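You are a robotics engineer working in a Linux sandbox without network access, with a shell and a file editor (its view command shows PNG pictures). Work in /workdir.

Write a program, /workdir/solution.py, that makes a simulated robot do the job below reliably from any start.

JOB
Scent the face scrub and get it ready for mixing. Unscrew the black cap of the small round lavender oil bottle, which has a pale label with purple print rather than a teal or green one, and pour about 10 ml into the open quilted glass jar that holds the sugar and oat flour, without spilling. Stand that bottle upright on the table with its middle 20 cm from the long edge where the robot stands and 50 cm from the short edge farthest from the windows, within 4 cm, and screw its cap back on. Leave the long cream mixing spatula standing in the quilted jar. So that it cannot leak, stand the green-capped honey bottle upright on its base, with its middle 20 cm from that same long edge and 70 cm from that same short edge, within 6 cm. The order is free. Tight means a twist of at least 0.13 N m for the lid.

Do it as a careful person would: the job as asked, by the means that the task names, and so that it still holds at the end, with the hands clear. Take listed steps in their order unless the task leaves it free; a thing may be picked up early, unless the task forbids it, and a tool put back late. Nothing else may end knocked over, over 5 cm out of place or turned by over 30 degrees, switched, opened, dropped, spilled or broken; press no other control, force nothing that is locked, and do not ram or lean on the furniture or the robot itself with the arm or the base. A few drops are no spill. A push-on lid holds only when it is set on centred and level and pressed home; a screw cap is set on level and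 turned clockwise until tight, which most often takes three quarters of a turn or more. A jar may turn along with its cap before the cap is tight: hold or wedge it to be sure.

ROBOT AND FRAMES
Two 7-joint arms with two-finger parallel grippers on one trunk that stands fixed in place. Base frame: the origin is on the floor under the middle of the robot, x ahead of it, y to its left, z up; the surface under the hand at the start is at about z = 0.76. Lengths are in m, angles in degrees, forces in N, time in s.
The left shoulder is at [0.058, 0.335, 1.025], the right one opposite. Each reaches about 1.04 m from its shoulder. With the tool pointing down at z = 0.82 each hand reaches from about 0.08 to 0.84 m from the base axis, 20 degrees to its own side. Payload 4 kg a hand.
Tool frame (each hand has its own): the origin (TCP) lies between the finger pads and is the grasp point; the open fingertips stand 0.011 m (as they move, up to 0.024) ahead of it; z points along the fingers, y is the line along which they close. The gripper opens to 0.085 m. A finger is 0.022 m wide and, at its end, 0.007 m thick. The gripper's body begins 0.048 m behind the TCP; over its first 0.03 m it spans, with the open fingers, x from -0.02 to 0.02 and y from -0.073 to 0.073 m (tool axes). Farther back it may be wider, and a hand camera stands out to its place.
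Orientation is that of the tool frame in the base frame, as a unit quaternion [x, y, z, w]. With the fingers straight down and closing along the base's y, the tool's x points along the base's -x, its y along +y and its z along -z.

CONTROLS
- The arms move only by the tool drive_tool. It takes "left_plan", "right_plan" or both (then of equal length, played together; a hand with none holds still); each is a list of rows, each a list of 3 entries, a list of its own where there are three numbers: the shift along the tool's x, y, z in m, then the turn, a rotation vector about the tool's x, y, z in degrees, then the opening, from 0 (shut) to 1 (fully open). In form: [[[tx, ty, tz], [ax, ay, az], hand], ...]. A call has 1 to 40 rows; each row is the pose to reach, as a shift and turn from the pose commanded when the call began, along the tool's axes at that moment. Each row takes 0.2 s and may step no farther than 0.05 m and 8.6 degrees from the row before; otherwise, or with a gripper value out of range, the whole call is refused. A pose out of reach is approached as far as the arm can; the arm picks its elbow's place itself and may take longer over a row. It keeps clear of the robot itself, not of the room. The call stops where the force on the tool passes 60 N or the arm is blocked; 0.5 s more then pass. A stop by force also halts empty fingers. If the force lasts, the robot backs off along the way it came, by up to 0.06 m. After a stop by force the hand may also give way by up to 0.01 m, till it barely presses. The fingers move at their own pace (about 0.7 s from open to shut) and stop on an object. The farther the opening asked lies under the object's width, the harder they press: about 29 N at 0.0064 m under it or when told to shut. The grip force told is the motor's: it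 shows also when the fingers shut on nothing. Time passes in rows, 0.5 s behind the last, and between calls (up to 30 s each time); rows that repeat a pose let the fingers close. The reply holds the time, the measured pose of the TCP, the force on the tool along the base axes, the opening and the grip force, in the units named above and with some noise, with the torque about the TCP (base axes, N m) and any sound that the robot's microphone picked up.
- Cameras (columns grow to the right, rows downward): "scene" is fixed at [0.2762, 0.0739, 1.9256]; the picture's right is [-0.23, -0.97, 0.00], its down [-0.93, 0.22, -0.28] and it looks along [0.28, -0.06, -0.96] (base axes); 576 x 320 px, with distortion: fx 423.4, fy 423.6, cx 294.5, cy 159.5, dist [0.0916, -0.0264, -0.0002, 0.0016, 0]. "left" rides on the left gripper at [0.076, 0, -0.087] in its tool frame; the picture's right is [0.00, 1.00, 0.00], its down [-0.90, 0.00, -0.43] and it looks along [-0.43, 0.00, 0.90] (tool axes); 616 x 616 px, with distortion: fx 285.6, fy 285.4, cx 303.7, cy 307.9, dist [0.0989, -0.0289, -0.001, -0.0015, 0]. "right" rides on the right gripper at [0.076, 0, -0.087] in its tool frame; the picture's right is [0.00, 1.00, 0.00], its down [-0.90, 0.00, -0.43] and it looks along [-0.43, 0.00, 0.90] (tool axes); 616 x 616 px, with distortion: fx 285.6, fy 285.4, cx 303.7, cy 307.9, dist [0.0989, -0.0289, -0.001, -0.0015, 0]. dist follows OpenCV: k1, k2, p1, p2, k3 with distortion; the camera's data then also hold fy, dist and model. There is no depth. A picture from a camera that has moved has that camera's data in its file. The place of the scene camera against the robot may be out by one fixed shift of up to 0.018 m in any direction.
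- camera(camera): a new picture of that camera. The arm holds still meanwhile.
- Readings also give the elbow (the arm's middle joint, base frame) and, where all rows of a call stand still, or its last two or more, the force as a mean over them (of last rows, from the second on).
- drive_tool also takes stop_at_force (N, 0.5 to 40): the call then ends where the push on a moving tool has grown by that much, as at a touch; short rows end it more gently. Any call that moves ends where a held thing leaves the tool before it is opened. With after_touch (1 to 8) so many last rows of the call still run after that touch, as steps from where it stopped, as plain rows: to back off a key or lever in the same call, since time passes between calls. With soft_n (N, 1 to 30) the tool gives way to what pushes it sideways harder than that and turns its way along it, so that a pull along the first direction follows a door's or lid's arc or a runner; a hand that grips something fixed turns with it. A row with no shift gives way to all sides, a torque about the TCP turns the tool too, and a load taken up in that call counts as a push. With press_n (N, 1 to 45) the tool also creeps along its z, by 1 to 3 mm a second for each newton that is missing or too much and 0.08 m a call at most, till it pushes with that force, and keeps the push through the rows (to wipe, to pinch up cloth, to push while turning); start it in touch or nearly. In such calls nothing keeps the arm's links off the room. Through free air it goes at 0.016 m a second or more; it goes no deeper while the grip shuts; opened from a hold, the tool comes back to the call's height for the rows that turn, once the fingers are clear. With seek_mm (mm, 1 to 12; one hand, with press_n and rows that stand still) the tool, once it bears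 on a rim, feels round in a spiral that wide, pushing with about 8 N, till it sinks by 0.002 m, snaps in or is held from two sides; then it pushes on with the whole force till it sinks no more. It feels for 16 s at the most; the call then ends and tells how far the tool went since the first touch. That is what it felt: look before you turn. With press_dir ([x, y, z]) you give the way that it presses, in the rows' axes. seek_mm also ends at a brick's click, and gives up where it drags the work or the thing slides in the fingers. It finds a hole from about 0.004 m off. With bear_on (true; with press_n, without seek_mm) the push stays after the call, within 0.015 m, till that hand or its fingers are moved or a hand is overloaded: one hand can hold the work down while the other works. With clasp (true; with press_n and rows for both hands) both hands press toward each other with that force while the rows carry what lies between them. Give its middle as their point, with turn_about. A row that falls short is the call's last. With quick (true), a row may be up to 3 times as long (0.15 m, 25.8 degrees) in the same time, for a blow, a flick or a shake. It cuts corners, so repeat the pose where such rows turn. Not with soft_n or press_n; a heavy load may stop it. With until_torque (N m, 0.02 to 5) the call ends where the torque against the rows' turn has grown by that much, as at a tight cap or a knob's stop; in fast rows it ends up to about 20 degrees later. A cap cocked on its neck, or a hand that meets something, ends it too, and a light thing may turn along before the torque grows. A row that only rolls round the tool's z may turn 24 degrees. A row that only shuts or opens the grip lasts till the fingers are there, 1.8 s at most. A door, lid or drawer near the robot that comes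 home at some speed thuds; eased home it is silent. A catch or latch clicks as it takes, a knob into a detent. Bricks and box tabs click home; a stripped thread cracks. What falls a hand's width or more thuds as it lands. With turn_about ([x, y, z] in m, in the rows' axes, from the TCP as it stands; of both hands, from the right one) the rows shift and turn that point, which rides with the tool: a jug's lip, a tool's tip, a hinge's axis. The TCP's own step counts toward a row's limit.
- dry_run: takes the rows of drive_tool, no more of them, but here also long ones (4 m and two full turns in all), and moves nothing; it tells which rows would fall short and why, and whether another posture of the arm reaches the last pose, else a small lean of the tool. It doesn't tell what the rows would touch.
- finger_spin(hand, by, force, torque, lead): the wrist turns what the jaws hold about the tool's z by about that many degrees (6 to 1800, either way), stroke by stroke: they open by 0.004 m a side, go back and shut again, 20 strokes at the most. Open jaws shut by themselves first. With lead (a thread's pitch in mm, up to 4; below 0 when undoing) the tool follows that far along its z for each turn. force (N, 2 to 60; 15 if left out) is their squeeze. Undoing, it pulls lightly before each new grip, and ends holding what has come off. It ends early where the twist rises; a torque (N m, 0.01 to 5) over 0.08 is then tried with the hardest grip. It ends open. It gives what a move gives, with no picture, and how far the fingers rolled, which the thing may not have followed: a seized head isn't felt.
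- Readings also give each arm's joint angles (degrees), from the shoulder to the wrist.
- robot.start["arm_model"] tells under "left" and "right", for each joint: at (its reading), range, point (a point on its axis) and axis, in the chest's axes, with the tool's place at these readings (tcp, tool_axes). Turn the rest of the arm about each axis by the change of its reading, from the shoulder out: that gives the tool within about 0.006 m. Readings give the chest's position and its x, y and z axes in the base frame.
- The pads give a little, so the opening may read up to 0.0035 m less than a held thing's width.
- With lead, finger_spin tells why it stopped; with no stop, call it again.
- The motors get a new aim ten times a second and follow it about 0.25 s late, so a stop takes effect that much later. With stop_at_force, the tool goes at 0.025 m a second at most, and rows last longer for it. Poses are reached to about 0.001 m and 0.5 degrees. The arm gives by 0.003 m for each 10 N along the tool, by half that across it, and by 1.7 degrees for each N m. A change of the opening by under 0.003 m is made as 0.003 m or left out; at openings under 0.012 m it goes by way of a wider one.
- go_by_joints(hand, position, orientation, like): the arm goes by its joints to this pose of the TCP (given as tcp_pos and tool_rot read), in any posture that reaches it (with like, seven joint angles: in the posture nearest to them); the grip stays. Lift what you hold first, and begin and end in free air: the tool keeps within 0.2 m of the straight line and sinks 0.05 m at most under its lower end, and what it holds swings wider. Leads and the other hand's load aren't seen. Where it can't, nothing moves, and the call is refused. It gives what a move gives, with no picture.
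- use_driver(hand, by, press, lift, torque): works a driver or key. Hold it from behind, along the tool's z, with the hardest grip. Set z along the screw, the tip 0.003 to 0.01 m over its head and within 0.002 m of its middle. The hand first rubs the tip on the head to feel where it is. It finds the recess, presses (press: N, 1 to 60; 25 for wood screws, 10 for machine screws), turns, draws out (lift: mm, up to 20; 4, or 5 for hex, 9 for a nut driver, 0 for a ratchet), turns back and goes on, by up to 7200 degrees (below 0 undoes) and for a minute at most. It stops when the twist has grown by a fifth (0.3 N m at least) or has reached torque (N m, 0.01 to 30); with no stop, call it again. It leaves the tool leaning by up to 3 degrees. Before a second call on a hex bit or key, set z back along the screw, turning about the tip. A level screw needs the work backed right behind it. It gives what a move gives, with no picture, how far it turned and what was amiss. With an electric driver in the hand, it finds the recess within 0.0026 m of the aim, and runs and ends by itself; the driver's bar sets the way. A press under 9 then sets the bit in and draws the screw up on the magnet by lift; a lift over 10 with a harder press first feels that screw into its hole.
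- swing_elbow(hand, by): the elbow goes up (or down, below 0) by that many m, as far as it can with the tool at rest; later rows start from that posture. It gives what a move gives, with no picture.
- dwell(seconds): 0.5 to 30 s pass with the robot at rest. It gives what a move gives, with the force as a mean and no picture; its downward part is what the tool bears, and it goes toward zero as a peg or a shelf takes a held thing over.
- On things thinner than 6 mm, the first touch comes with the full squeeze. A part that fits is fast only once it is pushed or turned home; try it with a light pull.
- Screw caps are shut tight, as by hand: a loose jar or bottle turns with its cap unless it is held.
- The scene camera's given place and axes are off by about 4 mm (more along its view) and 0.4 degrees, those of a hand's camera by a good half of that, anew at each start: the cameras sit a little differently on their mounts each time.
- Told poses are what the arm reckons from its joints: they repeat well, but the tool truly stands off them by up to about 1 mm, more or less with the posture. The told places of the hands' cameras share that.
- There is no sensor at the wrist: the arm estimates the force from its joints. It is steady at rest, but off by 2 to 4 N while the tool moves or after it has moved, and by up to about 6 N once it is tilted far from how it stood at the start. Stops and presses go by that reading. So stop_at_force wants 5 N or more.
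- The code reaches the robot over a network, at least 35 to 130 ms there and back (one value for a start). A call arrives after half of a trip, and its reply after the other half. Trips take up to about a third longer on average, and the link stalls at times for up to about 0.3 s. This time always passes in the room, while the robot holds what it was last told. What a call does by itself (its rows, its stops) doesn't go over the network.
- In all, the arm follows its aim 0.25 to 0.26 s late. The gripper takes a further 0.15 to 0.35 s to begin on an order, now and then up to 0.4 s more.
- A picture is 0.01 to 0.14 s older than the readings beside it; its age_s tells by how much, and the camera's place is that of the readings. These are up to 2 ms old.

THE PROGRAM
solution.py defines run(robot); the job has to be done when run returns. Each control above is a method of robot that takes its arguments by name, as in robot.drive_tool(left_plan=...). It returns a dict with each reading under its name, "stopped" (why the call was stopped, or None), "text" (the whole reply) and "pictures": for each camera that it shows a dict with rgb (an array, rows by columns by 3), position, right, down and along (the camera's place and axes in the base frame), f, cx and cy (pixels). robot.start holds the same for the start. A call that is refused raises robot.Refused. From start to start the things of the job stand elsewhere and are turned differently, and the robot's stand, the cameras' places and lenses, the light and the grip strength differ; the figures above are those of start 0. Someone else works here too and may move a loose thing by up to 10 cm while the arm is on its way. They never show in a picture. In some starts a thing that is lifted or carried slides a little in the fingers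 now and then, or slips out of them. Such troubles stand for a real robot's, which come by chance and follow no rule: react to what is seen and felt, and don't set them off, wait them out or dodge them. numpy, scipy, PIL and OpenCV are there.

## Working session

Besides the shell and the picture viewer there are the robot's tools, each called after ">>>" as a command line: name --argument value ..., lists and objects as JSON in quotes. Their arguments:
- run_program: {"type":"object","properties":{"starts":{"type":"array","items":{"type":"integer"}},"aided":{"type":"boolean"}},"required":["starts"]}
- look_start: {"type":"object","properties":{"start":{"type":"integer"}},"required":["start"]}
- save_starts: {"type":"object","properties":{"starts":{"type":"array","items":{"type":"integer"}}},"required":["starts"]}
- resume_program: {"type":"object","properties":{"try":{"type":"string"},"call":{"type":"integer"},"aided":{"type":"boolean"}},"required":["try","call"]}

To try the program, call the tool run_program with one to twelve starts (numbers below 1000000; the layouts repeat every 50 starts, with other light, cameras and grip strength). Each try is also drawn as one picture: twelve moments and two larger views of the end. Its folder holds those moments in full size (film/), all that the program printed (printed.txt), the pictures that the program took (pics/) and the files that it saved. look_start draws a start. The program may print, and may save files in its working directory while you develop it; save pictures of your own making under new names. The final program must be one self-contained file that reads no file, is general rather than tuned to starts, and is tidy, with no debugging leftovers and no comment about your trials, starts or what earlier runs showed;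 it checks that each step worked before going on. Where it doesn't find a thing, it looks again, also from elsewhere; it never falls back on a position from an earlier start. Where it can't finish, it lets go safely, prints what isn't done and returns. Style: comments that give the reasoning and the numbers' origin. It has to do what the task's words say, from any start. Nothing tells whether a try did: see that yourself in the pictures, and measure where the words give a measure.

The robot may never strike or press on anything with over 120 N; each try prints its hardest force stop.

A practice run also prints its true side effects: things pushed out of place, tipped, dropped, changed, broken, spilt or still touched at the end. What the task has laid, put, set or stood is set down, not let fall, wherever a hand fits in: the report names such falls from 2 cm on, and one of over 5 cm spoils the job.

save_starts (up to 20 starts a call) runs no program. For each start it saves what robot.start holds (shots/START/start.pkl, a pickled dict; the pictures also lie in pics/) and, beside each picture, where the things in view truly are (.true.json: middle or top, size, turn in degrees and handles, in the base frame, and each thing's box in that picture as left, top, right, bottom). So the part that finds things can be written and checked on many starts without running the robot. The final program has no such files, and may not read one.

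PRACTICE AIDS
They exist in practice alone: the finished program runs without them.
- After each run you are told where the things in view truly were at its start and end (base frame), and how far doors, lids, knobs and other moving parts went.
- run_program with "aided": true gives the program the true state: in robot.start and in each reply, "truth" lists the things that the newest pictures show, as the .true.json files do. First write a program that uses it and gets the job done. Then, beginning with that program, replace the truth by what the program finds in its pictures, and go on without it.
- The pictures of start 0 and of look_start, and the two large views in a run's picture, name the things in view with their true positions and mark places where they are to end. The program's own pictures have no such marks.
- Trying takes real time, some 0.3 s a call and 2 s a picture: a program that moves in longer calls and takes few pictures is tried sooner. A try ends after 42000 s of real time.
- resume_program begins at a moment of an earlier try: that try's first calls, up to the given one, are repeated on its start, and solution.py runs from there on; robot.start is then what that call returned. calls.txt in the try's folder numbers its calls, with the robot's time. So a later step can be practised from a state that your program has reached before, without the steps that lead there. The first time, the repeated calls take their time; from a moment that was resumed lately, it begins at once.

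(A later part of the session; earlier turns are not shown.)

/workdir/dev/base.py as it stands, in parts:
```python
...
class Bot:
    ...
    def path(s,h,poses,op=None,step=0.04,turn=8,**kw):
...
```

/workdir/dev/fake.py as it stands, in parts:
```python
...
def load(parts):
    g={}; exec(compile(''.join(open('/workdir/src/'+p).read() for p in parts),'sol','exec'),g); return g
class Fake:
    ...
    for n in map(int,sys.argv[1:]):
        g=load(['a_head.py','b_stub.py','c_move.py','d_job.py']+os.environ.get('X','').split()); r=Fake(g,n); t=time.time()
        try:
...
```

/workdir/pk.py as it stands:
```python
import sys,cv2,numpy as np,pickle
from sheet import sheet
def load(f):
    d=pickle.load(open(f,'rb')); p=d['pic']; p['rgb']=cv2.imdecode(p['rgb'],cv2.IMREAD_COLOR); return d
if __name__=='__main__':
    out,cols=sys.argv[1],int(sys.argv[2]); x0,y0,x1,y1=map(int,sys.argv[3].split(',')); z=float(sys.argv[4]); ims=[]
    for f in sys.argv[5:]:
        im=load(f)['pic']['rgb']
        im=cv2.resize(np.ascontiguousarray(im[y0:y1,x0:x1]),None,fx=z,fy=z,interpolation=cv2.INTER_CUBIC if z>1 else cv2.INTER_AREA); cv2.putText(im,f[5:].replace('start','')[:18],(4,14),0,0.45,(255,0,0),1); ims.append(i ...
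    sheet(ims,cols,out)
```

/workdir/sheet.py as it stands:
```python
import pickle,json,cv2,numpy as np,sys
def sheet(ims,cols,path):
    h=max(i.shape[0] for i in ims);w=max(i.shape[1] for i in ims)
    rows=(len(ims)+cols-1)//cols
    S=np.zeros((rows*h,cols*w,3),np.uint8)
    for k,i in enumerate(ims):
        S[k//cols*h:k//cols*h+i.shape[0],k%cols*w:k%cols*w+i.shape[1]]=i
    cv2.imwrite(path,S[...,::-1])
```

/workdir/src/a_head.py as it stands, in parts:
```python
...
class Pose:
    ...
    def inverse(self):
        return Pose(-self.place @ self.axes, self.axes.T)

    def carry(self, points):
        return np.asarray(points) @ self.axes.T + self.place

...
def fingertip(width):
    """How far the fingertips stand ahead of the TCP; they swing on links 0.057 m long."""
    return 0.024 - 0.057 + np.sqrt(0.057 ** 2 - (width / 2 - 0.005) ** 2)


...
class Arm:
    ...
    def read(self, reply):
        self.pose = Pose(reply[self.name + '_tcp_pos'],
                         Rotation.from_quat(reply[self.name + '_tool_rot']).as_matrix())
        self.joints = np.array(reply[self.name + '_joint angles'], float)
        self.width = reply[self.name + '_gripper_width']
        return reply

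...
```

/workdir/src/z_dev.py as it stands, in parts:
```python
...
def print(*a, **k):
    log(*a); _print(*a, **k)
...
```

>>> run_program --starts '[0,4,6,7,9,10,11,12,13,14,15,16]' --aided true

```text
start 0: the program ran to its end; ended at 181 s after 93 calls; force stops 0; side effects: lavender oil is still touched; lavender oil/cap is still touched; picture: runs/020_start0/film.png
truly, at the start (base frame, m): lavender oil bottle middle [0.785, 0.265, 0.8], turned -80.0 degrees; quilted glass jar middle [0.611, -0.207, 0.811], turned 60.0 degrees; mixing spatula middle [0.607, -0.317, 0.762], turned -173.0 degrees; honey bottle middle [0.766, -0.009, 0.788], turned -66.0 degrees
truly, at the end (base frame, m): lavender oil bottle middle [0.492, 0.008, 0.942], turned -98.0 degrees; quilted glass jar middle [0.611, -0.207, 0.811], turned 60.0 degrees; mixing spatula middle [0.607, -0.317, 0.762], turned -173.0 degrees; honey bottle middle [0.766, -0.009, 0.788], turned -66.0 degrees; lid middle [0.52, 0.361, 1.046], turned 81.0 degrees; vanilla cap middle [0.71, 0.195, 0.858], turned -78.0 degrees; metal screw band middle [0.735, 0.098, 0.768], turned -60.0 degrees; flat metal lid middle [0.735, 0.098, 0.761], turned -76.0 degrees; vanilla extract bottle middle [0.71, 0.195, 0.811], turned -78.0 degrees; gift jar lid middle [0.705, 0.45, 0.811], turned -90.0 degrees; lid middle [0.75, 0.335, 0.834], turned -105.0 degrees; lid middle [0.665, 0.575, 0.834], turned -70.0 degrees; small gift jar middle [0.705, 0.45, 0.788], turned -90.0 degrees; tea tree oil bottle middle [0.75, 0.335, 0.8], turned -105.0 degrees; large measuring spoon middle [0.765, -0.192, 0.769], turned 20.0 degrees; eucalyptus oil bottle middle [0.665, 0.575, 0.8], turned -70.0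 degrees
truly, parts that move: kitchen scale tare button slides from 0 (shut) to 2 (open) mm: -0 at the start, -0 to -0 on the way, -0 at the end; honey flip lid turns from 0 (shut) to 165 (open) degrees: 0 at the start, 0 to 0 on the way, 0 at the end

start 4: the program ran to its end; ended at 193 s after 97 calls; force stops 0; side effects: lavender oil is still touched; lavender oil/cap is still touched; picture: runs/020_start4/film.png
truly, at the start (base frame, m): lavender oil bottle middle [0.735, 0.315, 0.8], turned -80.0 degrees; quilted glass jar middle [0.895, -0.016, 0.811], turned 180.0 degrees; mixing spatula middle [0.53, -0.178, 0.762], turned 110.0 degrees; honey bottle middle [0.716, 0.041, 0.788], turned -66.0 degrees; vanilla cap middle [0.66, 0.245, 0.858], turned -78.0 degrees
truly, at the end (base frame, m): lavender oil bottle middle [0.493, 0.008, 0.955], turned -98.0 degrees; quilted glass jar middle [0.895, -0.016, 0.811], turned 180.0 degrees; mixing spatula middle [0.53, -0.178, 0.762], turned 110.0 degrees; honey bottle middle [0.716, 0.041, 0.788], turned -66.0 degrees; lid middle [0.522, 0.359, 1.06], turned 83.0 degrees; vanilla cap middle [0.66, 0.245, 0.858], turned -78.0 degrees; lid middle [0.7, 0.385, 0.834], turned -105.0 degrees; metal screw band middle [0.685, 0.148, 0.768], turned -60.0 degrees; flat metal lid middle [0.685, 0.148, 0.761], turned -76.0 degrees; large measuring spoon middle [0.715, -0.142, 0.769], turned 20.0 degrees; vanilla extract bottle middle [0.66, 0.245, 0.811], turned -78.0 degrees; tea tree oil bottle middle [0.7, 0.385, 0.8], turned -105.0 degrees; honey cap middle [0.793, 0.075, 0.788], turned -66.0 degrees; honey flip lid middle [0.805, 0.08, 0.789], turned to 0.0 degrees (shut 0.0, open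 165.0); lid middle [0.615, 0.625, 0.834], turned -70.0 degrees; eucalyptus oil bottle middle [0.615, 0.625, 0.8], turned -70.0 degrees
truly, parts that move: honey flip lid turns from 0 (shut) to 165 (open) degrees: 0 at the start, 0 to 0 on the way, 0 at the end

start 6: the program ran to its end; ended at 188 s after 95 calls; force stops 0; side effects: lavender oil is still touched; lavender oil/cap is still touched; picture: runs/020_start6/film.png
truly, at the start (base frame, m): lavender oil bottle middle [0.735, 0.315, 0.8], turned -80.0 degrees; quilted glass jar middle [0.858, -0.116, 0.811], turned -134.0 degrees; mixing spatula middle [0.581, -0.247, 0.762], turned 107.0 degrees; honey bottle middle [0.716, 0.041, 0.788], turned -66.0 degrees; lid middle [0.615, 0.625, 0.834], turned -70.0 degrees
truly, at the end (base frame, m): lavender oil bottle middle [0.494, 0.007, 0.954], turned -98.0 degrees; quilted glass jar middle [0.858, -0.116, 0.811], turned -134.0 degrees; mixing spatula middle [0.581, -0.247, 0.762], turned 107.0 degrees; honey bottle middle [0.716, 0.041, 0.788], turned -66.0 degrees; lid middle [0.521, 0.359, 1.059], turned 83.0 degrees; vanilla cap middle [0.66, 0.245, 0.858], turned -78.0 degrees; metal screw band middle [0.685, 0.148, 0.768], turned -60.0 degrees; lid middle [0.7, 0.385, 0.834], turned -105.0 degrees; flat metal lid middle [0.685, 0.148, 0.761], turned -76.0 degrees; large measuring spoon middle [0.715, -0.142, 0.769], turned 20.0 degrees; vanilla extract bottle middle [0.66, 0.245, 0.811], turned -78.0 degrees; tea tree oil bottle middle [0.7, 0.385, 0.8], turned -105.0 degrees; honey cap middle [0.793, 0.075, 0.788], turned -66.0 degrees; honey flip lid middle [0.805, 0.08, 0.789], turned to 0.0 degrees (shut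 0.0, open 165.0); lid middle [0.615, 0.625, 0.834], turned -70.0 degrees; eucalyptus oil bottle middle [0.615, 0.625, 0.8], turned -70.0 degrees
truly, parts that move: honey flip lid turns from 0 (shut) to 165 (open) degrees: 0 at the start, 0 to 0 on the way, 0 at the end

start 7: the program ran to its end; ended at 195 s after 95 calls; force stops 0; side effects: lavender oil is still touched; lavender oil/cap is still touched; picture: runs/020_start7/film.png
truly, at the start (base frame, m): lavender oil bottle middle [0.685, 0.265, 0.8], turned -80.0 degrees; quilted glass jar middle [0.834, -0.019, 0.811], turned 37.0 degrees; white table top [0.65, -0.05, 0.76], turned -90.0 degrees; mixing spatula middle [0.508, -0.346, 0.762], turned -127.0 degrees; honey bottle middle [0.666, -0.009, 0.788], turned -66.0 degrees; vanilla cap middle [0.61, 0.195, 0.858], turned -78.0 degrees; vanilla extract bottle middle [0.61, 0.195, 0.811], turned -78.0 degrees; lid middle [0.65, 0.335, 0.834], turned -105.0 degrees; lid middle [0.685, 0.265, 0.834], turned -80.0 degrees; tea tree oil bottle middle [0.65, 0.335, 0.8], turned -105.0 degrees; gift jar lid middle [0.605, 0.45, 0.811], turned -90.0 degrees; metal screw band middle [0.635, 0.098, 0.768], turned -60.0 degrees; flat metal lid middle [0.635, 0.098, 0.761], turned -76.0 degrees
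truly, at the end (base frame, m): lavender oil bottle middle [0.494, 0.008, 0.954], turned -93.0 degrees; quilted glass jar middle [0.834, -0.019, 0.811], turned 37.0 degrees; mixing spatula middle [0.508, -0.346, 0.762], turned -127.0 degrees; honey bottle middle [0.666, -0.009, 0.788], turned -66.0 degrees; lid middle [0.52, 0.36, 1.058], turned 87.0 degrees; metal screw band middle [0.635, 0.098, 0.768], turned -60.0 degrees; vanilla cap middle [0.61, 0.195, 0.858], turned -78.0 degrees; flat metal lid middle [0.635, 0.098, 0.761], turned -76.0 degrees; vanilla extract bottle middle [0.61, 0.195, 0.811], turned -78.0 degrees; lid middle [0.65, 0.335, 0.834], turned -105.0 degrees; gift jar lid middle [0.605, 0.45, 0.811], turned -90.0 degrees; honey cap middle [0.743, 0.025, 0.788], turned -66.0 degrees; honey flip lid middle [0.755, 0.03, 0.789], turned to 0.0 degrees (shut 0.0, open 165.0); tea tree oil bottle middle [0.65, 0.335, 0.8], turned -105.0 degrees; large measuring spoon middle [0.665, -0.192, 0.769], turned 20.0 degrees; small gift jar middle [0.605, 0.45, 0.788], turned -90.0 degrees
truly, parts that move: honey flip lid turns from 0 (shut) to 165 (open) degrees: 0 at the start, 0 to 0 on the way, 0 at the end

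start 9: the program ran to its end; ended at 177 s after 91 calls; force stops 0; side effects: lavender oil is still touched; lavender oil/cap is still touched; picture: runs/020_start9/film.png
truly, at the start (base frame, m): lavender oil bottle middle [0.735, 0.315, 0.8], turned -80.0 degrees; quilted glass jar middle [0.519, -0.153, 0.811], turned -110.0 degrees; white table top [0.7, 0.0, 0.76], turned -90.0 degrees; mixing spatula middle [0.548, -0.311, 0.762], turned -70.0 degrees; honey bottle middle [0.716, 0.041, 0.788], turned -66.0 degrees; vanilla cap middle [0.66, 0.245, 0.858], turned -78.0 degrees; vanilla extract bottle middle [0.66, 0.245, 0.811], turned -78.0 degrees
truly, at the end (base frame, m): lavender oil bottle middle [0.493, 0.008, 0.979], turned -97.0 degrees; quilted glass jar middle [0.519, -0.153, 0.811], turned -110.0 degrees; white table top [0.7, 0.0, 0.76], turned -90.0 degrees; mixing spatula middle [0.548, -0.311, 0.762], turned -70.0 degrees; honey bottle middle [0.716, 0.041, 0.788], turned -66.0 degrees; lid middle [0.522, 0.359, 1.084], turned 83.0 degrees; vanilla cap middle [0.66, 0.245, 0.858], turned -78.0 degrees; metal screw band middle [0.685, 0.148, 0.768], turned -60.0 degrees; flat metal lid middle [0.685, 0.148, 0.761], turned -76.0 degrees; lid middle [0.7, 0.385, 0.834], turned -105.0 degrees; large measuring spoon middle [0.715, -0.142, 0.769], turned 20.0 degrees; vanilla extract bottle middle [0.66, 0.245, 0.811], turned -78.0 degrees; gift jar lid middle [0.655, 0.5, 0.811], turned -90.0 degrees; tea tree oil bottle middle [0.7, 0.385, 0.8], turned -105.0 degrees; honey cap middle [0.793, 0.075, 0.788], turned -66.0 degrees; honey flip lid middle [0.805, 0.08, 0.789], turned to 0.0 degrees (shut 0.0, open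 165.0)
truly, parts that move: honey flip lid turns from 0 (shut) to 165 (open) degrees: 0 at the start, 0 to 0 on the way, 0 at the end

start 10: the program ran to its end; ended at 59 s after 27 calls; force stops 0; side effects: none; picture: runs/020_start10/film.png
truly, at the start (base frame, m): lavender oil bottle middle [0.735, 0.265, 0.8], turned -80.0 degrees; quilted glass jar middle [0.652, -0.312, 0.811], turned 21.0 degrees; mixing spatula middle [0.507, -0.216, 0.762], turned -36.0 degrees; honey bottle middle [0.716, -0.009, 0.788], turned -66.0 degrees; vanilla cap middle [0.66, 0.195, 0.858], turned -78.0 degrees; vanilla extract bottle middle [0.66, 0.195, 0.811], turned -78.0 degrees; lid middle [0.7, 0.335, 0.834], turned -105.0 degrees; lid middle [0.735, 0.265, 0.834], turned -80.0 degrees; metal screw band middle [0.685, 0.099, 0.768], turned -60.0 degrees; flat metal lid middle [0.685, 0.098, 0.761], turned -76.0 degrees
truly, at the end (base frame, m): lavender oil bottle middle [0.735, 0.265, 0.8], turned -80.0 degrees; quilted glass jar middle [0.652, -0.312, 0.811], turned 21.0 degrees; white table top [0.7, -0.05, 0.76], turned -90.0 degrees; mixing spatula middle [0.507, -0.216, 0.762], turned -36.0 degrees; honey bottle middle [0.716, -0.009, 0.788], turned -66.0 degrees; lid middle [0.615, 0.575, 0.834], turned -70.0 degrees; gift jar lid middle [0.655, 0.45, 0.811], turned -90.0 degrees; lid middle [0.7, 0.335, 0.834], turned -105.0 degrees; eucalyptus oil bottle middle [0.615, 0.575, 0.8], turned -70.0 degrees; small gift jar middle [0.655, 0.45, 0.788], turned -90.0 degrees; vanilla cap middle [0.66, 0.195, 0.858], turned -78.0 degrees; tea tree oil bottle middle [0.7, 0.335, 0.8], turned -105.0 degrees; small measuring spoon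 middle [0.691, -0.449, 0.765], turned -2.0 degrees; lid middle [0.735, 0.265, 0.834], turned -80.0 degrees; vanilla extract bottle middle [0.66, 0.195, 0.811], turned -78.0 degrees; gift jar lid middle [0.73, 0.565, 0.811], turned -50.0 degrees
truly, parts that move: honey flip lid turns from 0 (shut) to 165 (open) degrees: 0 at the start, 0 to 0 on the way, 0 at the end
Trouble('the right arm would not change its posture: it found no way there; nothing moved') go_by_joints:336<travel:457<open_oil:710<run:1015<run:1076

start 11: the program ran to its end; ended at 187 s after 94 calls; force stops 0; side effects: lavender oil is still touched; lavender oil/cap is still touched; picture: runs/020_start11/film.png
truly, at the start (base frame, m): lavender oil bottle middle [0.735, 0.265, 0.8], turned -80.0 degrees; quilted glass jar middle [0.846, -0.165, 0.811], turned 131.0 degrees; mixing spatula middle [0.826, -0.334, 0.762], turned 79.0 degrees; honey bottle middle [0.716, -0.009, 0.788], turned -66.0 degrees; vanilla cap middle [0.66, 0.195, 0.858], turned -78.0 degrees; vanilla extract bottle middle [0.66, 0.195, 0.811], turned -78.0 degrees; lid middle [0.7, 0.335, 0.834], turned -105.0 degrees; lid middle [0.735, 0.265, 0.834], turned -80.0 degrees
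truly, at the end (base frame, m): lavender oil bottle middle [0.494, 0.008, 0.955], turned -95.0 degrees; quilted glass jar middle [0.846, -0.165, 0.811], turned 131.0 degrees; mixing spatula middle [0.826, -0.334, 0.762], turned 79.0 degrees; honey bottle middle [0.716, -0.009, 0.788], turned -66.0 degrees; lid middle [0.52, 0.36, 1.06], turned 86.0 degrees; vanilla cap middle [0.66, 0.195, 0.858], turned -78.0 degrees; metal screw band middle [0.685, 0.098, 0.768], turned -60.0 degrees; flat metal lid middle [0.685, 0.098, 0.761], turned -76.0 degrees; vanilla extract bottle middle [0.66, 0.195, 0.811], turned -78.0 degrees; lid middle [0.7, 0.335, 0.834], turned -105.0 degrees; gift jar lid middle [0.655, 0.45, 0.811], turned -90.0 degrees; lid middle [0.615, 0.575, 0.834], turned -70.0 degrees; small gift jar middle [0.655, 0.45, 0.788], turned -90.0 degrees; tea tree oil bottle middle [0.7, 0.335, 0.8], turned -105.0 degrees; honey cap middle [0.793, 0.025, 0.788], turned -66.0 degrees; large measuring spoon middle [0.715, -0.192, 0.769], turned 20.0 degrees
truly, parts that move: honey flip lid turns from 0 (shut) to 165 (open) degrees: 0 at the start, 0 to 0 on the way, 0 at the end; kitchen scale tare button slides from 0 (shut) to 2 (open) mm: -0 at the start, -0 to -0 on the way, -0 at the end

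start 12: the program ran to its end; ended at 180 s after 92 calls; force stops 0; side effects: lavender oil is still touched; lavender oil/cap is still touched; picture: runs/020_start12/film.png
truly, at the start (base frame, m): lavender oil bottle middle [0.685, 0.315, 0.8], turned -80.0 degrees; quilted glass jar middle [0.866, -0.188, 0.811], turned 175.0 degrees; white table top [0.65, 0.0, 0.76], turned -90.0 degrees; mixing spatula middle [0.497, -0.247, 0.762], turned -173.0 degrees; honey bottle middle [0.666, 0.041, 0.788], turned -66.0 degrees; vanilla cap middle [0.61, 0.245, 0.858], turned -78.0 degrees; vanilla extract bottle middle [0.61, 0.245, 0.811], turned -78.0 degrees; lid middle [0.685, 0.315, 0.834], turned -80.0 degrees; lid middle [0.65, 0.385, 0.834], turned -105.0 degrees; metal screw band middle [0.635, 0.148, 0.768], turned -60.0 degrees; flat metal lid middle [0.635, 0.148, 0.761], turned -76.0 degrees; large measuring spoon middle [0.665, -0.142, 0.769], turned 20.0 degrees
truly, at the end (base frame, m): lavender oil bottle middle [0.493, 0.008, 0.955], turned -97.0 degrees; quilted glass jar middle [0.866, -0.188, 0.811], turned 175.0 degrees; white table top [0.65, 0.0, 0.76], turned -90.0 degrees; mixing spatula middle [0.497, -0.247, 0.762], turned -173.0 degrees; honey bottle middle [0.666, 0.041, 0.788], turned -66.0 degrees; lid middle [0.518, 0.36, 1.059], turned 83.0 degrees; vanilla cap middle [0.61, 0.245, 0.858], turned -78.0 degrees; metal screw band middle [0.635, 0.148, 0.768], turned -60.0 degrees; flat metal lid middle [0.635, 0.148, 0.761], turned -76.0 degrees; lid middle [0.65, 0.385, 0.834], turned -105.0 degrees; large measuring spoon middle [0.665, -0.142, 0.769], turned 20.0 degrees; honey cap middle [0.743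, 0.075, 0.788], turned -66.0 degrees; vanilla extract bottle middle [0.61, 0.245, 0.811], turned -78.0 degrees; gift jar lid middle [0.605, 0.5, 0.811], turned -90.0 degrees; tea tree oil bottle middle [0.65, 0.385, 0.8], turned -105.0 degrees; honey flip lid middle [0.755, 0.08, 0.789], turned to 0.0 degrees (shut 0.0, open 165.0)
truly, parts that move: honey flip lid turns from 0 (shut) to 165 (open) degrees: 0 at the start, 0 to 0 on the way, 0 at the end

start 13: the program ran to its end; ended at 136 s after 68 calls; force stops 0; side effects: lavender oil is still touched; lavender oil/cap is still touched; picture: runs/020_start13/film.png
truly, at the start (base frame, m): lavender oil bottle middle [0.735, 0.365, 0.8], turned -80.0 degrees; quilted glass jar middle [0.921, 0.077, 0.811], turned 38.0 degrees; white table top [0.7, 0.05, 0.76], turned -90.0 degrees; mixing spatula middle [0.468, -0.261, 0.762], turned 119.0 degrees; honey bottle middle [0.716, 0.091, 0.788], turned -66.0 degrees; vanilla cap middle [0.66, 0.295, 0.858], turned -78.0 degrees; vanilla extract bottle middle [0.66, 0.295, 0.811], turned -78.0 degrees; lid middle [0.7, 0.435, 0.834], turned -105.0 degrees; lid middle [0.735, 0.365, 0.834], turned -80.0 degrees; tea tree oil bottle middle [0.7, 0.435, 0.8], turned -105.0 degrees; gift jar lid middle [0.655, 0.55, 0.811], turned -90.0 degrees; metal screw band middle [0.685, 0.198, 0.768], turned -60.0 degrees; flat metal lid middle [0.685, 0.198, 0.761], turned -76.0 degrees; small gift jar middle [0.655, 0.55, 0.788], turned -90.0 degrees
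truly, at the end (base frame, m): lavender oil bottle middle [0.493, 0.008, 0.954], turned -102.0 degrees; quilted glass jar middle [0.921, 0.077, 0.811], turned 38.0 degrees; white table top [0.7, 0.05, 0.76], turned -90.0 degrees; mixing spatula middle [0.468, -0.261, 0.762], turned 119.0 degrees; honey bottle middle [0.716, 0.091, 0.788], turned -66.0 degrees; lid middle [0.519, 0.36, 1.058], turned 79.0 degrees; vanilla cap middle [0.66, 0.295, 0.858], turned -78.0 degrees; large measuring spoon middle [0.715, -0.092, 0.769], turned 20.0 degrees; lid middle [0.7, 0.435, 0.834], turned -105.0 degrees; vanilla extract bottle middle [0.66, 0.295, 0.811], turned -78.0 degrees; metal screw band middle [0.685, 0.198, 0.768], turned -60.0 degrees; flat metal lid middle [0.685, 0.198, 0.761], turned -76.0 degrees; tea tree oil bottle middle [0.7, 0.435, 0.8], turned -105.0 degrees; gift jar lid middle [0.655, 0.55, 0.811], turned -90.0 degrees; honey cap middle [0.793, 0.125, 0.788], turned -66.0 degrees; honey flip lid middle [0.805, 0.13, 0.789], turned to 0.0 degrees (shut 0.0, open 165.0)
truly, parts that move: honey flip lid turns from 0 (shut) to 165 (open) degrees: 0 at the start, 0 to 0 on the way, 0 at the end
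Trouble('the holding hand cannot reach the jar') pour:783<run:1023<run:1076

start 14: the program ran to its end; ended at 180 s after 92 calls; force stops 0; side effects: lavender oil is still touched; lavender oil/cap is still touched; picture: runs/020_start14/film.png
truly, at the start (base frame, m): lavender oil bottle middle [0.735, 0.315, 0.8], turned -80.0 degrees; quilted glass jar middle [0.872, -0.101, 0.811], turned 85.0 degrees; white table top [0.7, 0.0, 0.76], turned -90.0 degrees; mixing spatula middle [0.592, -0.297, 0.762], turned -105.0 degrees; honey bottle middle [0.716, 0.041, 0.788], turned -66.0 degrees; vanilla cap middle [0.66, 0.245, 0.858], turned -78.0 degrees; vanilla extract bottle middle [0.66, 0.245, 0.811], turned -78.0 degrees; lid middle [0.7, 0.385, 0.834], turned -105.0 degrees; lid middle [0.735, 0.315, 0.834], turned -80.0 degrees; tea tree oil bottle middle [0.7, 0.385, 0.8], turned -105.0 degrees; gift jar lid middle [0.655, 0.5, 0.811], turned -90.0 degrees; metal screw band middle [0.685, 0.148, 0.768], turned -60.0 degrees; flat metal lid middle [0.685, 0.148, 0.761], turned -76.0 degrees; small gift jar middle [0.655, 0.5, 0.788], turned -90.0 degrees
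truly, at the end (base frame, m): lavender oil bottle middle [0.492, 0.009, 0.953], turned -95.0 degrees; quilted glass jar middle [0.872, -0.101, 0.811], turned 85.0 degrees; white table top [0.7, 0.0, 0.76], turned -90.0 degrees; mixing spatula middle [0.592, -0.297, 0.762], turned -105.0 degrees; honey bottle middle [0.716, 0.041, 0.788], turned -66.0 degrees; lid middle [0.519, 0.359, 1.059], turned 83.0 degrees; vanilla cap middle [0.66, 0.245, 0.858], turned -78.0 degrees; metal screw band middle [0.685, 0.148, 0.768], turned -60.0 degrees; lid middle [0.7, 0.385, 0.834], turned -105.0 degrees; flat metal lid middle [0.685, 0.148, 0.761], turned -76.0 degrees; large measuring spoon middle [0.715, -0.142, 0.769], turned 20.0 degrees; gift jar lid middle [0.655, 0.5, 0.811], turned -90.0 degrees; vanilla extract bottle middle [0.66, 0.245, 0.811], turned -78.0 degrees; tea tree oil bottle middle [0.7, 0.385, 0.8], turned -105.0 degrees; honey cap middle [0.793, 0.075, 0.788], turned -66.0 degrees; small gift jar middle [0.655, 0.5, 0.788], turned -90.0 degrees
truly, parts that move: honey flip lid turns from 0 (shut) to 165 (open) degrees: 0 at the start, 0 to 0 on the way, 0 at the end

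start 15: the program ran to its end; ended at 156 s after 73 calls; force stops 0; side effects: lavender oil is still touched; lavender oil/cap is still touched; picture: runs/020_start15/film.png
truly, at the start (base frame, m): lavender oil bottle middle [0.735, 0.365, 0.8], turned -80.0 degrees; quilted glass jar middle [0.907, 0.101, 0.811], turned -173.0 degrees; mixing spatula middle [0.575, -0.056, 0.762], turned 97.0 degrees; honey bottle middle [0.716, 0.091, 0.788], turned -66.0 degrees; vanilla cap middle [0.66, 0.295, 0.858], turned -78.0 degrees
truly, at the end (base frame, m): lavender oil bottle middle [0.492, 0.007, 0.955], turned -98.0 degrees; quilted glass jar middle [0.907, 0.101, 0.811], turned -173.0 degrees; mixing spatula middle [0.575, -0.056, 0.762], turned 97.0 degrees; honey bottle middle [0.716, 0.091, 0.788], turned -66.0 degrees; lid middle [0.521, 0.358, 1.06], turned 81.0 degrees; vanilla cap middle [0.66, 0.295, 0.858], turned -78.0 degrees; large measuring spoon middle [0.715, -0.092, 0.769], turned 20.0 degrees; lid middle [0.7, 0.435, 0.834], turned -105.0 degrees; vanilla extract bottle middle [0.66, 0.295, 0.811], turned -78.0 degrees; metal screw band middle [0.685, 0.198, 0.768], turned -60.0 degrees; flat metal lid middle [0.685, 0.198, 0.761], turned -76.0 degrees; tea tree oil bottle middle [0.7, 0.435, 0.8], turned -105.0 degrees; gift jar lid middle [0.655, 0.55, 0.811], turned -90.0 degrees; honey cap middle [0.793, 0.125, 0.788], turned -66.0 degrees; honey flip lid middle [0.805, 0.13, 0.789], turned to 0.0 degrees (shut 0.0, open 165.0); lid middle [0.615, 0.675, 0.834], turned -70.0 degrees
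truly, parts that move: kitchen scale tare button slides from 0 (shut) to 2 (open) mm: -0 at the start, -0 to -0 on the way, -0 at the end; honey flip lid turns from 0 (shut) to 165 (open) degrees: 0 at the start, 0 to 0 on the way, 0 at the end
Trouble('the holding hand cannot reach the jar') pour:783<run:1023<run:1076

start 16: the program ran to its end; ended at 173 s after 89 calls; force stops 0; side effects: lavender oil is still touched; lavender oil/cap is still touched; picture: runs/020_start16/film.png
truly, at the start (base frame, m): lavender oil bottle middle [0.735, 0.265, 0.8], turned -80.0 degrees; quilted glass jar middle [0.711, -0.099, 0.811], turned -90.0 degrees; mixing spatula middle [0.548, -0.294, 0.762], turned 161.0 degrees; honey bottle middle [0.716, -0.009, 0.788], turned -66.0 degrees
truly, at the end (base frame, m): lavender oil bottle middle [0.491, 0.008, 0.955], turned -94.0 degrees; quilted glass jar middle [0.711, -0.099, 0.811], turned -90.0 degrees; white table top [0.7, -0.05, 0.76], turned -90.0 degrees; mixing spatula middle [0.548, -0.294, 0.762], turned 161.0 degrees; honey bottle middle [0.716, -0.009, 0.788], turned -66.0 degrees; lid middle [0.52, 0.36, 1.06], turned 87.0 degrees; vanilla cap middle [0.66, 0.195, 0.858], turned -78.0 degrees; metal screw band middle [0.685, 0.098, 0.768], turned -60.0 degrees; flat metal lid middle [0.685, 0.098, 0.761], turned -76.0 degrees; vanilla extract bottle middle [0.66, 0.195, 0.811], turned -78.0 degrees; lid middle [0.7, 0.335, 0.834], turned -105.0 degrees; lid middle [0.615, 0.575, 0.834], turned -70.0 degrees; small gift jar middle [0.655, 0.45, 0.788], turned -90.0 degrees; tea tree oil bottle middle [0.7, 0.335, 0.8], turned -105.0 degrees; honey cap middle [0.793, 0.025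, 0.788], turned -66.0 degrees; large measuring spoon middle [0.715, -0.192, 0.769], turned 20.0 degrees
truly, parts that move: honey flip lid turns from 0 (shut) to 165 (open) degrees: 0 at the start, 0 to 0 on the way, 0 at the end
```

```bash
cd /workdir; ls runs/020_start0/*.pkl | xargs -n1 basename | tr '\n' ' '; for s in 0 4 6 7 9 11 12 13 14 15 16; do grep -E "pic 0(10|11|12)" runs/020_start$s/log.txt | head -1 | cut -c1-70; done; python pk.py v/a.png 6 230,160,380,400 1.7 $(for s in 0 4 6 7 9 11 12 13 14 15 16; do ls runs/020_start$s/*inspect*.pkl | sed -n 1p; done) runs/020_start0/*inspect*.pkl
```

```text
001_outlook_r.pkl 002_outlook_r.pkl 003_outlook_l.pkl 004_outlook_l.pkl 005_x_l.pkl 006_hover_over_r.pkl 007_hover_over_r.pkl 008_hover_over_l.pkl 009_take_l.pkl 010_carry_l.pkl 011_carry_l.pkl 012_carry_l.pkl 013_open_oil_r.pkl 014_open_oil_r.pkl 015_open_oil_l.pkl 016_open_oil_r.pkl 017_open_oil_r.pkl 018_open_oil_l.pkl 019_inspect_r.pkl 020_inspect_r.pkl 021_inspect_r.pkl 022_inspect_r.pkl 023_pour_r.pkl 024_pour_r.pkl 025_pour_r.pkl 026_pour_r.pkl 027_pour_r.pkl 028_inspect_r.pkl 029_inspect_r.pkl 030_inspect_r.pkl 031_inspect_r.pkl #34 pic 010_carry_l lav[0.785,0.266,0.918] y-86 t1 qui[0.611,-0.207,0.
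#40 pic 010_carry_l lav[0.735,0.315,0.932] y-80 t0 qui[0.895,-0.016,0.
#38 pic 010_carry_l lav[0.736,0.315,0.932] y-81 t1 qui[0.858,-0.116,0.
#38 pic 010_carry_l lav[0.684,0.266,0.932] y-79 t1 qui[0.834,-0.019,0.
#34 pic 010_carry_l lav[0.735,0.315,0.933] y-80 t1 qui[0.519,-0.153,0.
#36 pic 010_carry_l lav[0.735,0.266,0.932] y-80 t1 qui[0.846,-0.165,0.
#34 pic 010_carry_l lav[0.684,0.315,0.932] y-80 t0 qui[0.866,-0.188,0.
#34 pic 010_carry_l lav[0.735,0.364,0.932] y-80 t0 qui[0.921,0.077,0.8
#34 pic 010_carry_l lav[0.735,0.315,0.931] y-81 t1 qui[0.872,-0.101,0.
#35 pic 010_take_l lav[0.735,0.365,0.8] y-80 t0 qui[0.907,0.101,0.811]
#32 pic 010_carry_l lav[0.735,0.265,0.932] y-80 t1 qui[0.711,-0.099,0.
```

View /workdir/v/a.png

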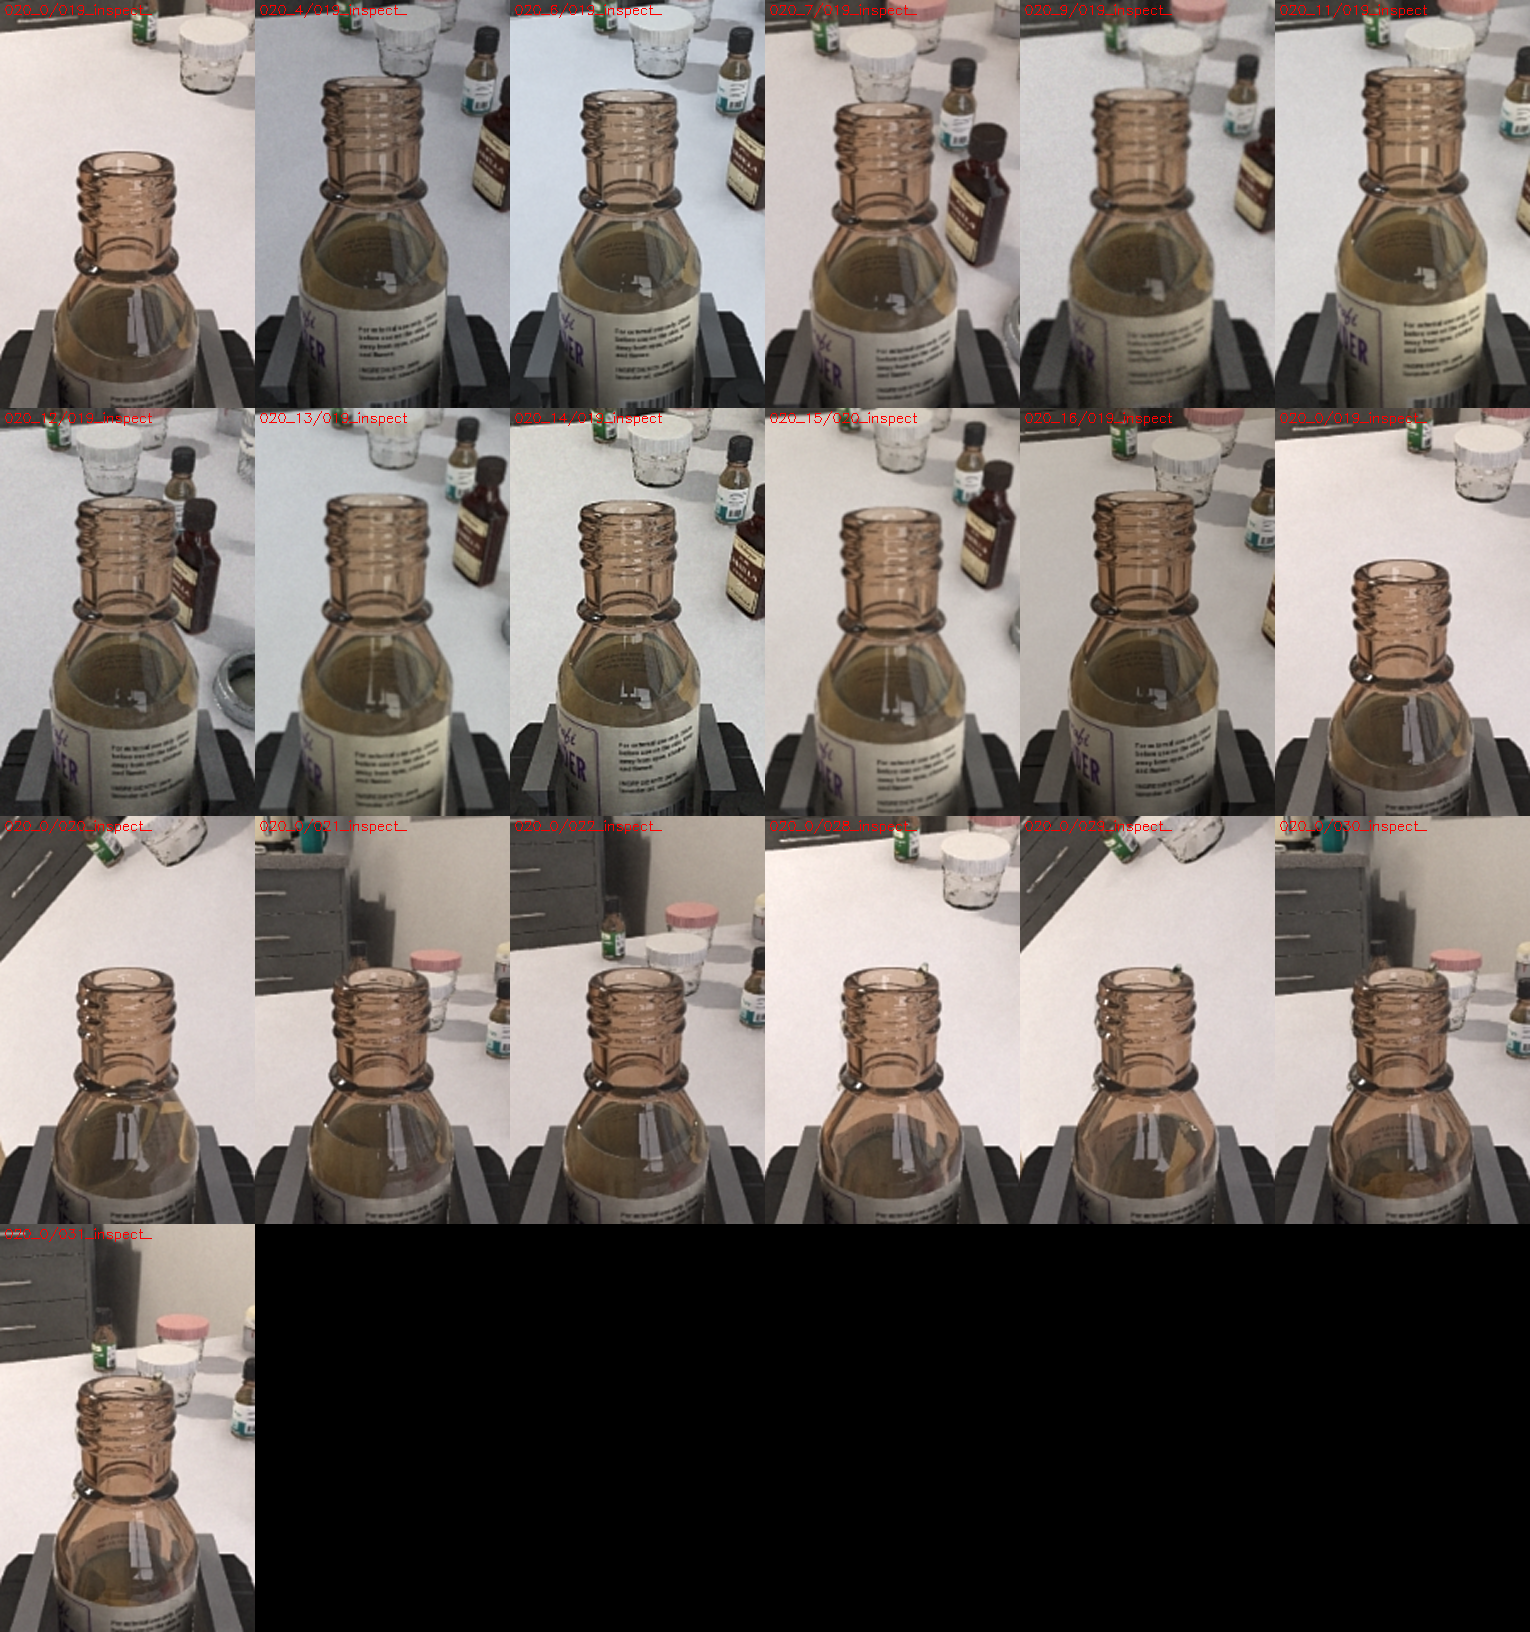

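```bash
cd /workdir; python pk.py v/a.png 4 0,0,616,616 0.62 runs/020_start{4,11,16}/00[5678]*.pkl runs/020_start4/02[3456]*.pkl
```

```text
(no output)
```

View /workdir/v/a.png

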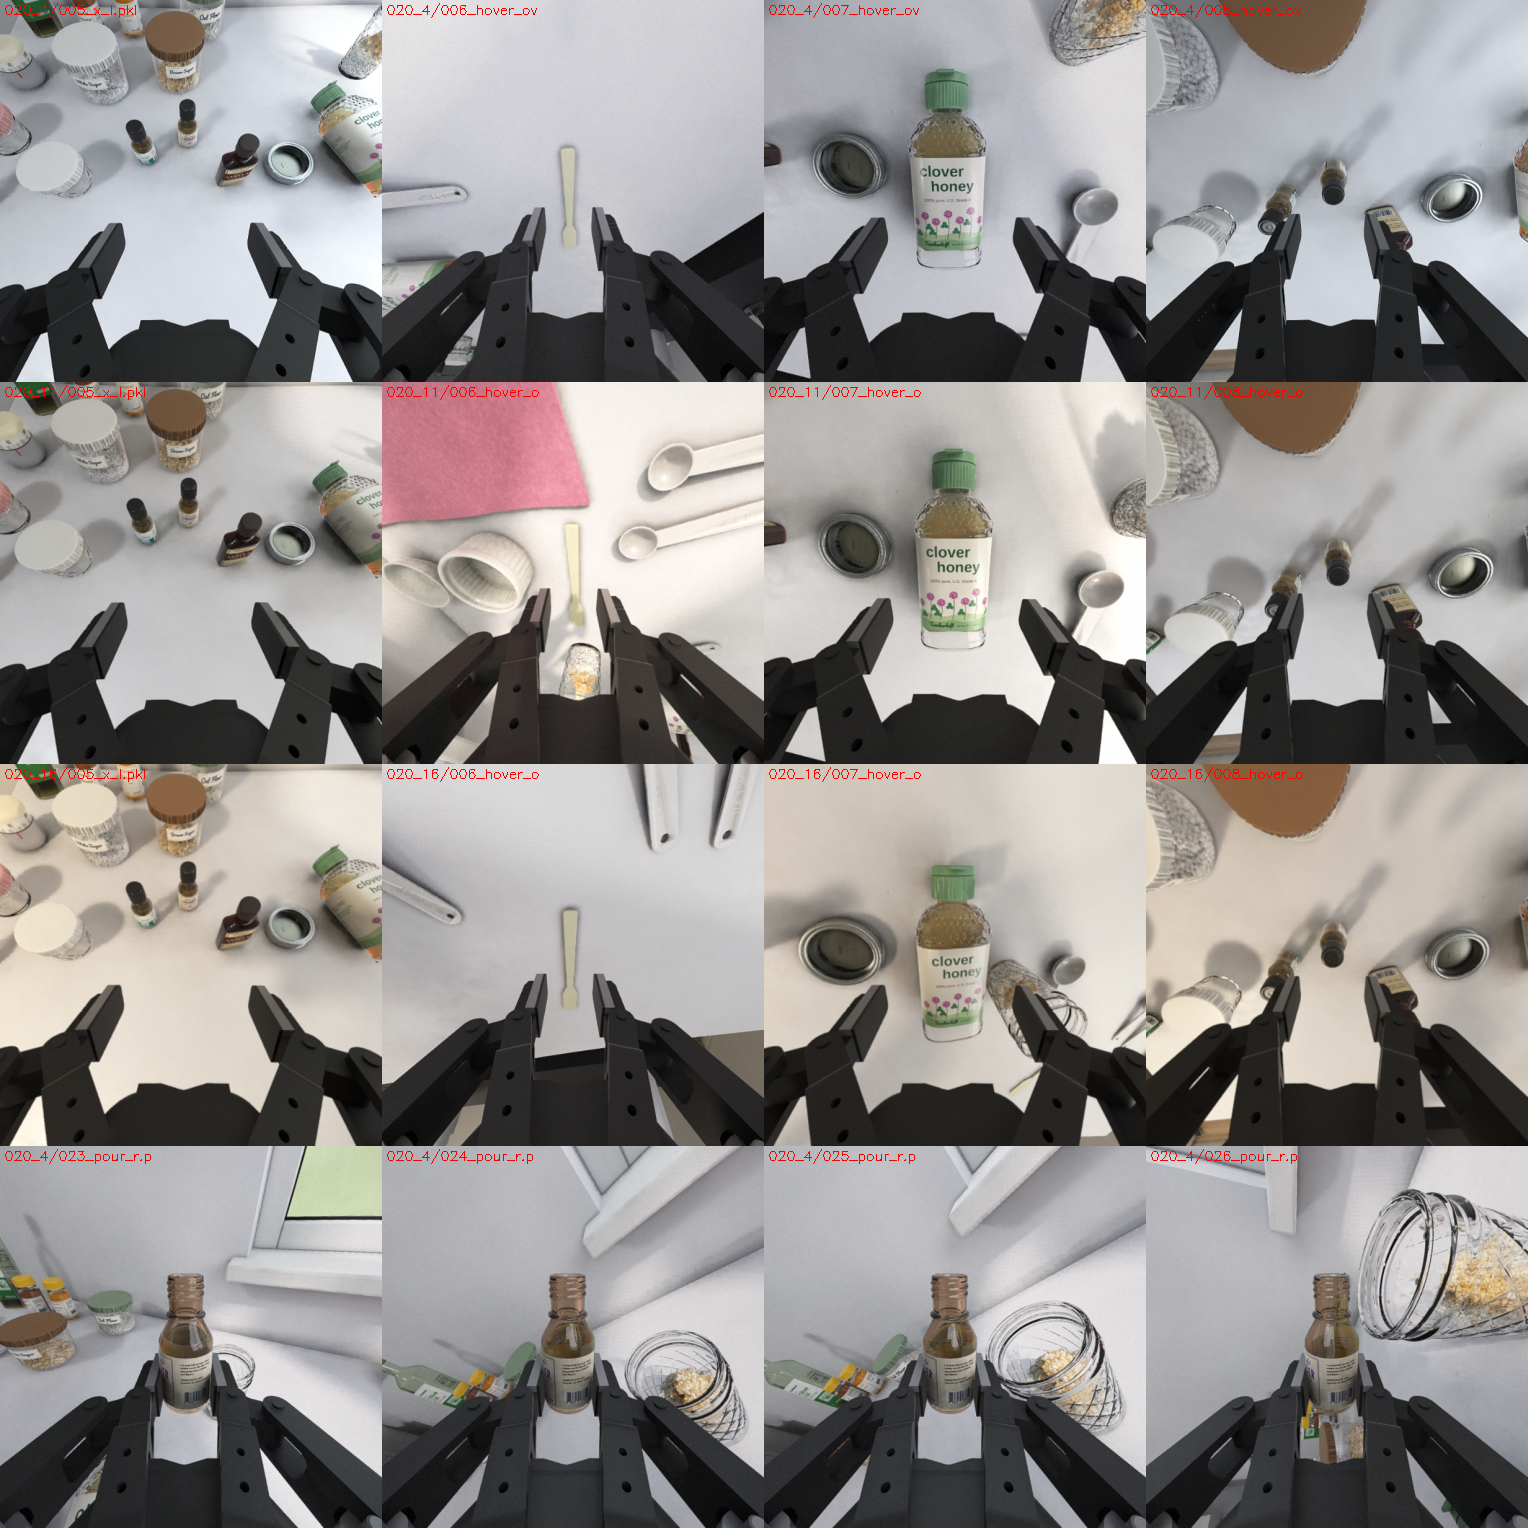

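```bash
mkdir -p /workdir/dev; cd /workdir; cat > dev/vis.py <<'E'
"""offline harness: pictures with truth"""
import os,sys,glob,pickle,json,time
import numpy as np,cv2
from types import SimpleNamespace
sys.path.insert(0,'/workdir')
from sheet import sheet
def code(parts=('a_head.py','b_see.py')):
    g={}; exec(compile(''.join(open('/workdir/src/'+p).read() for p in parts),'sol','exec'),g); return g
def load(f):
    d=pickle.load(open(f,'rb')); p=d['pic']; p['rgb']=cv2.imdecode(p['rgb'],cv2.IMREAD_COLOR); d['file']=f; return d
def runs(pat='0[12]*'):
    return [r for r in sorted(glob.glob('/workdir/runs/'+pat)) if int(os.path.basename(r)[:3])>=17]
def files(run,pat): return sorted(glob.glob(run+'/'+pat+'.pkl'))
def truth(d,name):
    t=d['truth'] or []
    for x in t:
        if x['name']==name: return x
    return d['all'].get(name)
def short(f): return f.split('runs/')[1].replace('start','').replace('.pkl','')[:22]
def mark(im,px,col=(255,0,0),z=1,o=(0,0)):
    for u,v in np.reshape(px,(-1,2)):
        if np.isfinite(u) and abs(u)<5000 and abs(v)<5000: cv2.circle(im,(int(round(((u-o[0]+.5)*z-.5)*4)),int(round(((v-o[1]+.5)*z-.5)*4))),4,col,-1,cv2.LINE_AA,2)
def crop(rgb,c,h,z):
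    x0,y0=int(c[0]-h),int(c[1]-h); P=cv2.copyMakeBorder(rgb,700,700,700,700,0)
    x0=int(np.clip(x0,-690,1300-2*h)); y0=int(np.clip(y0,-690,1300-2*h))
    return cv2.resize(P[y0+700:y0+700+2*h,x0+700:x0+700+2*h],None,fx=z,fy=z,interpolation=cv2.INTER_CUBIC),(x0,y0)
def label(im,t): cv2.putText(im,t,(3,12),0,0.42,(255,0,0),1); return im
E
cat > /tmp/t.py <<'E'
from dev.vis import *
from scipy.spatial.transform import Rotation as R
g=code(('a_head.py',)); globals().update({k:g[k] for k in('Pose','fingertip')})
ims=[]
for r in runs('020*')[:6]:
    d=load(files(r,'002*')[0]); p=d['pic']; rd=d['read']
    T=Pose(rd['right_tcp_pos'],R.from_quat(rd['right_tool_rot']).as_matrix()); C=Pose(p['position'],np.c_[p['right'],p['down'],p['along']]); M=T.inverse()*C
    print(M.place.round(4),M.axes.T.round(4).tolist(),p['f'],p['fy'],p['cx'],p['cy'],rd['right_gripper_width'],[k for k in p if k not in('rgb',)] if not ims else '')
    w=rd['right_gripper_width'];h=w/2;t=fingertip(w)
    pts=np.array([[x,s*y,z] for s in(-1,1) for x in(-.011,.011) for y in(h,h+.007) for z in(t,t-.037)])
    q=M.inverse().carry(pts); px=cv2.projectPoints(q,np.zeros(3),np.zeros(3),np.array([[p['f'],0,p['cx']],[0,p['fy'],p['cy']],[0,0,1]]),np.array(p['dist'],float))[0]
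    for c in((175,420),(435,420)):
        im,o=crop((255*(p['rgb']/255)**.6).astype(np.uint8),c,75,2.5); mark(im,px,z=2.5,o=o); ims.append(im)
sheet(ims,4,'v/a.png')
d=load(files(runs('020*')[0],'007*')[0]); print([ (x['name'],x.get('size')) for x in d['all'].values()])
E
PYTHONPATH=. python /tmp/t.py
```

```text
Traceback (most recent call last):
  File "/tmp/t.py", line 1, in <module>
    from dev.vis import *
  File "/workdir/dev/vis.py", line 3, in <module>
    import numpy as np,cv2
ModuleNotFoundError: No module named 'cv2'
```

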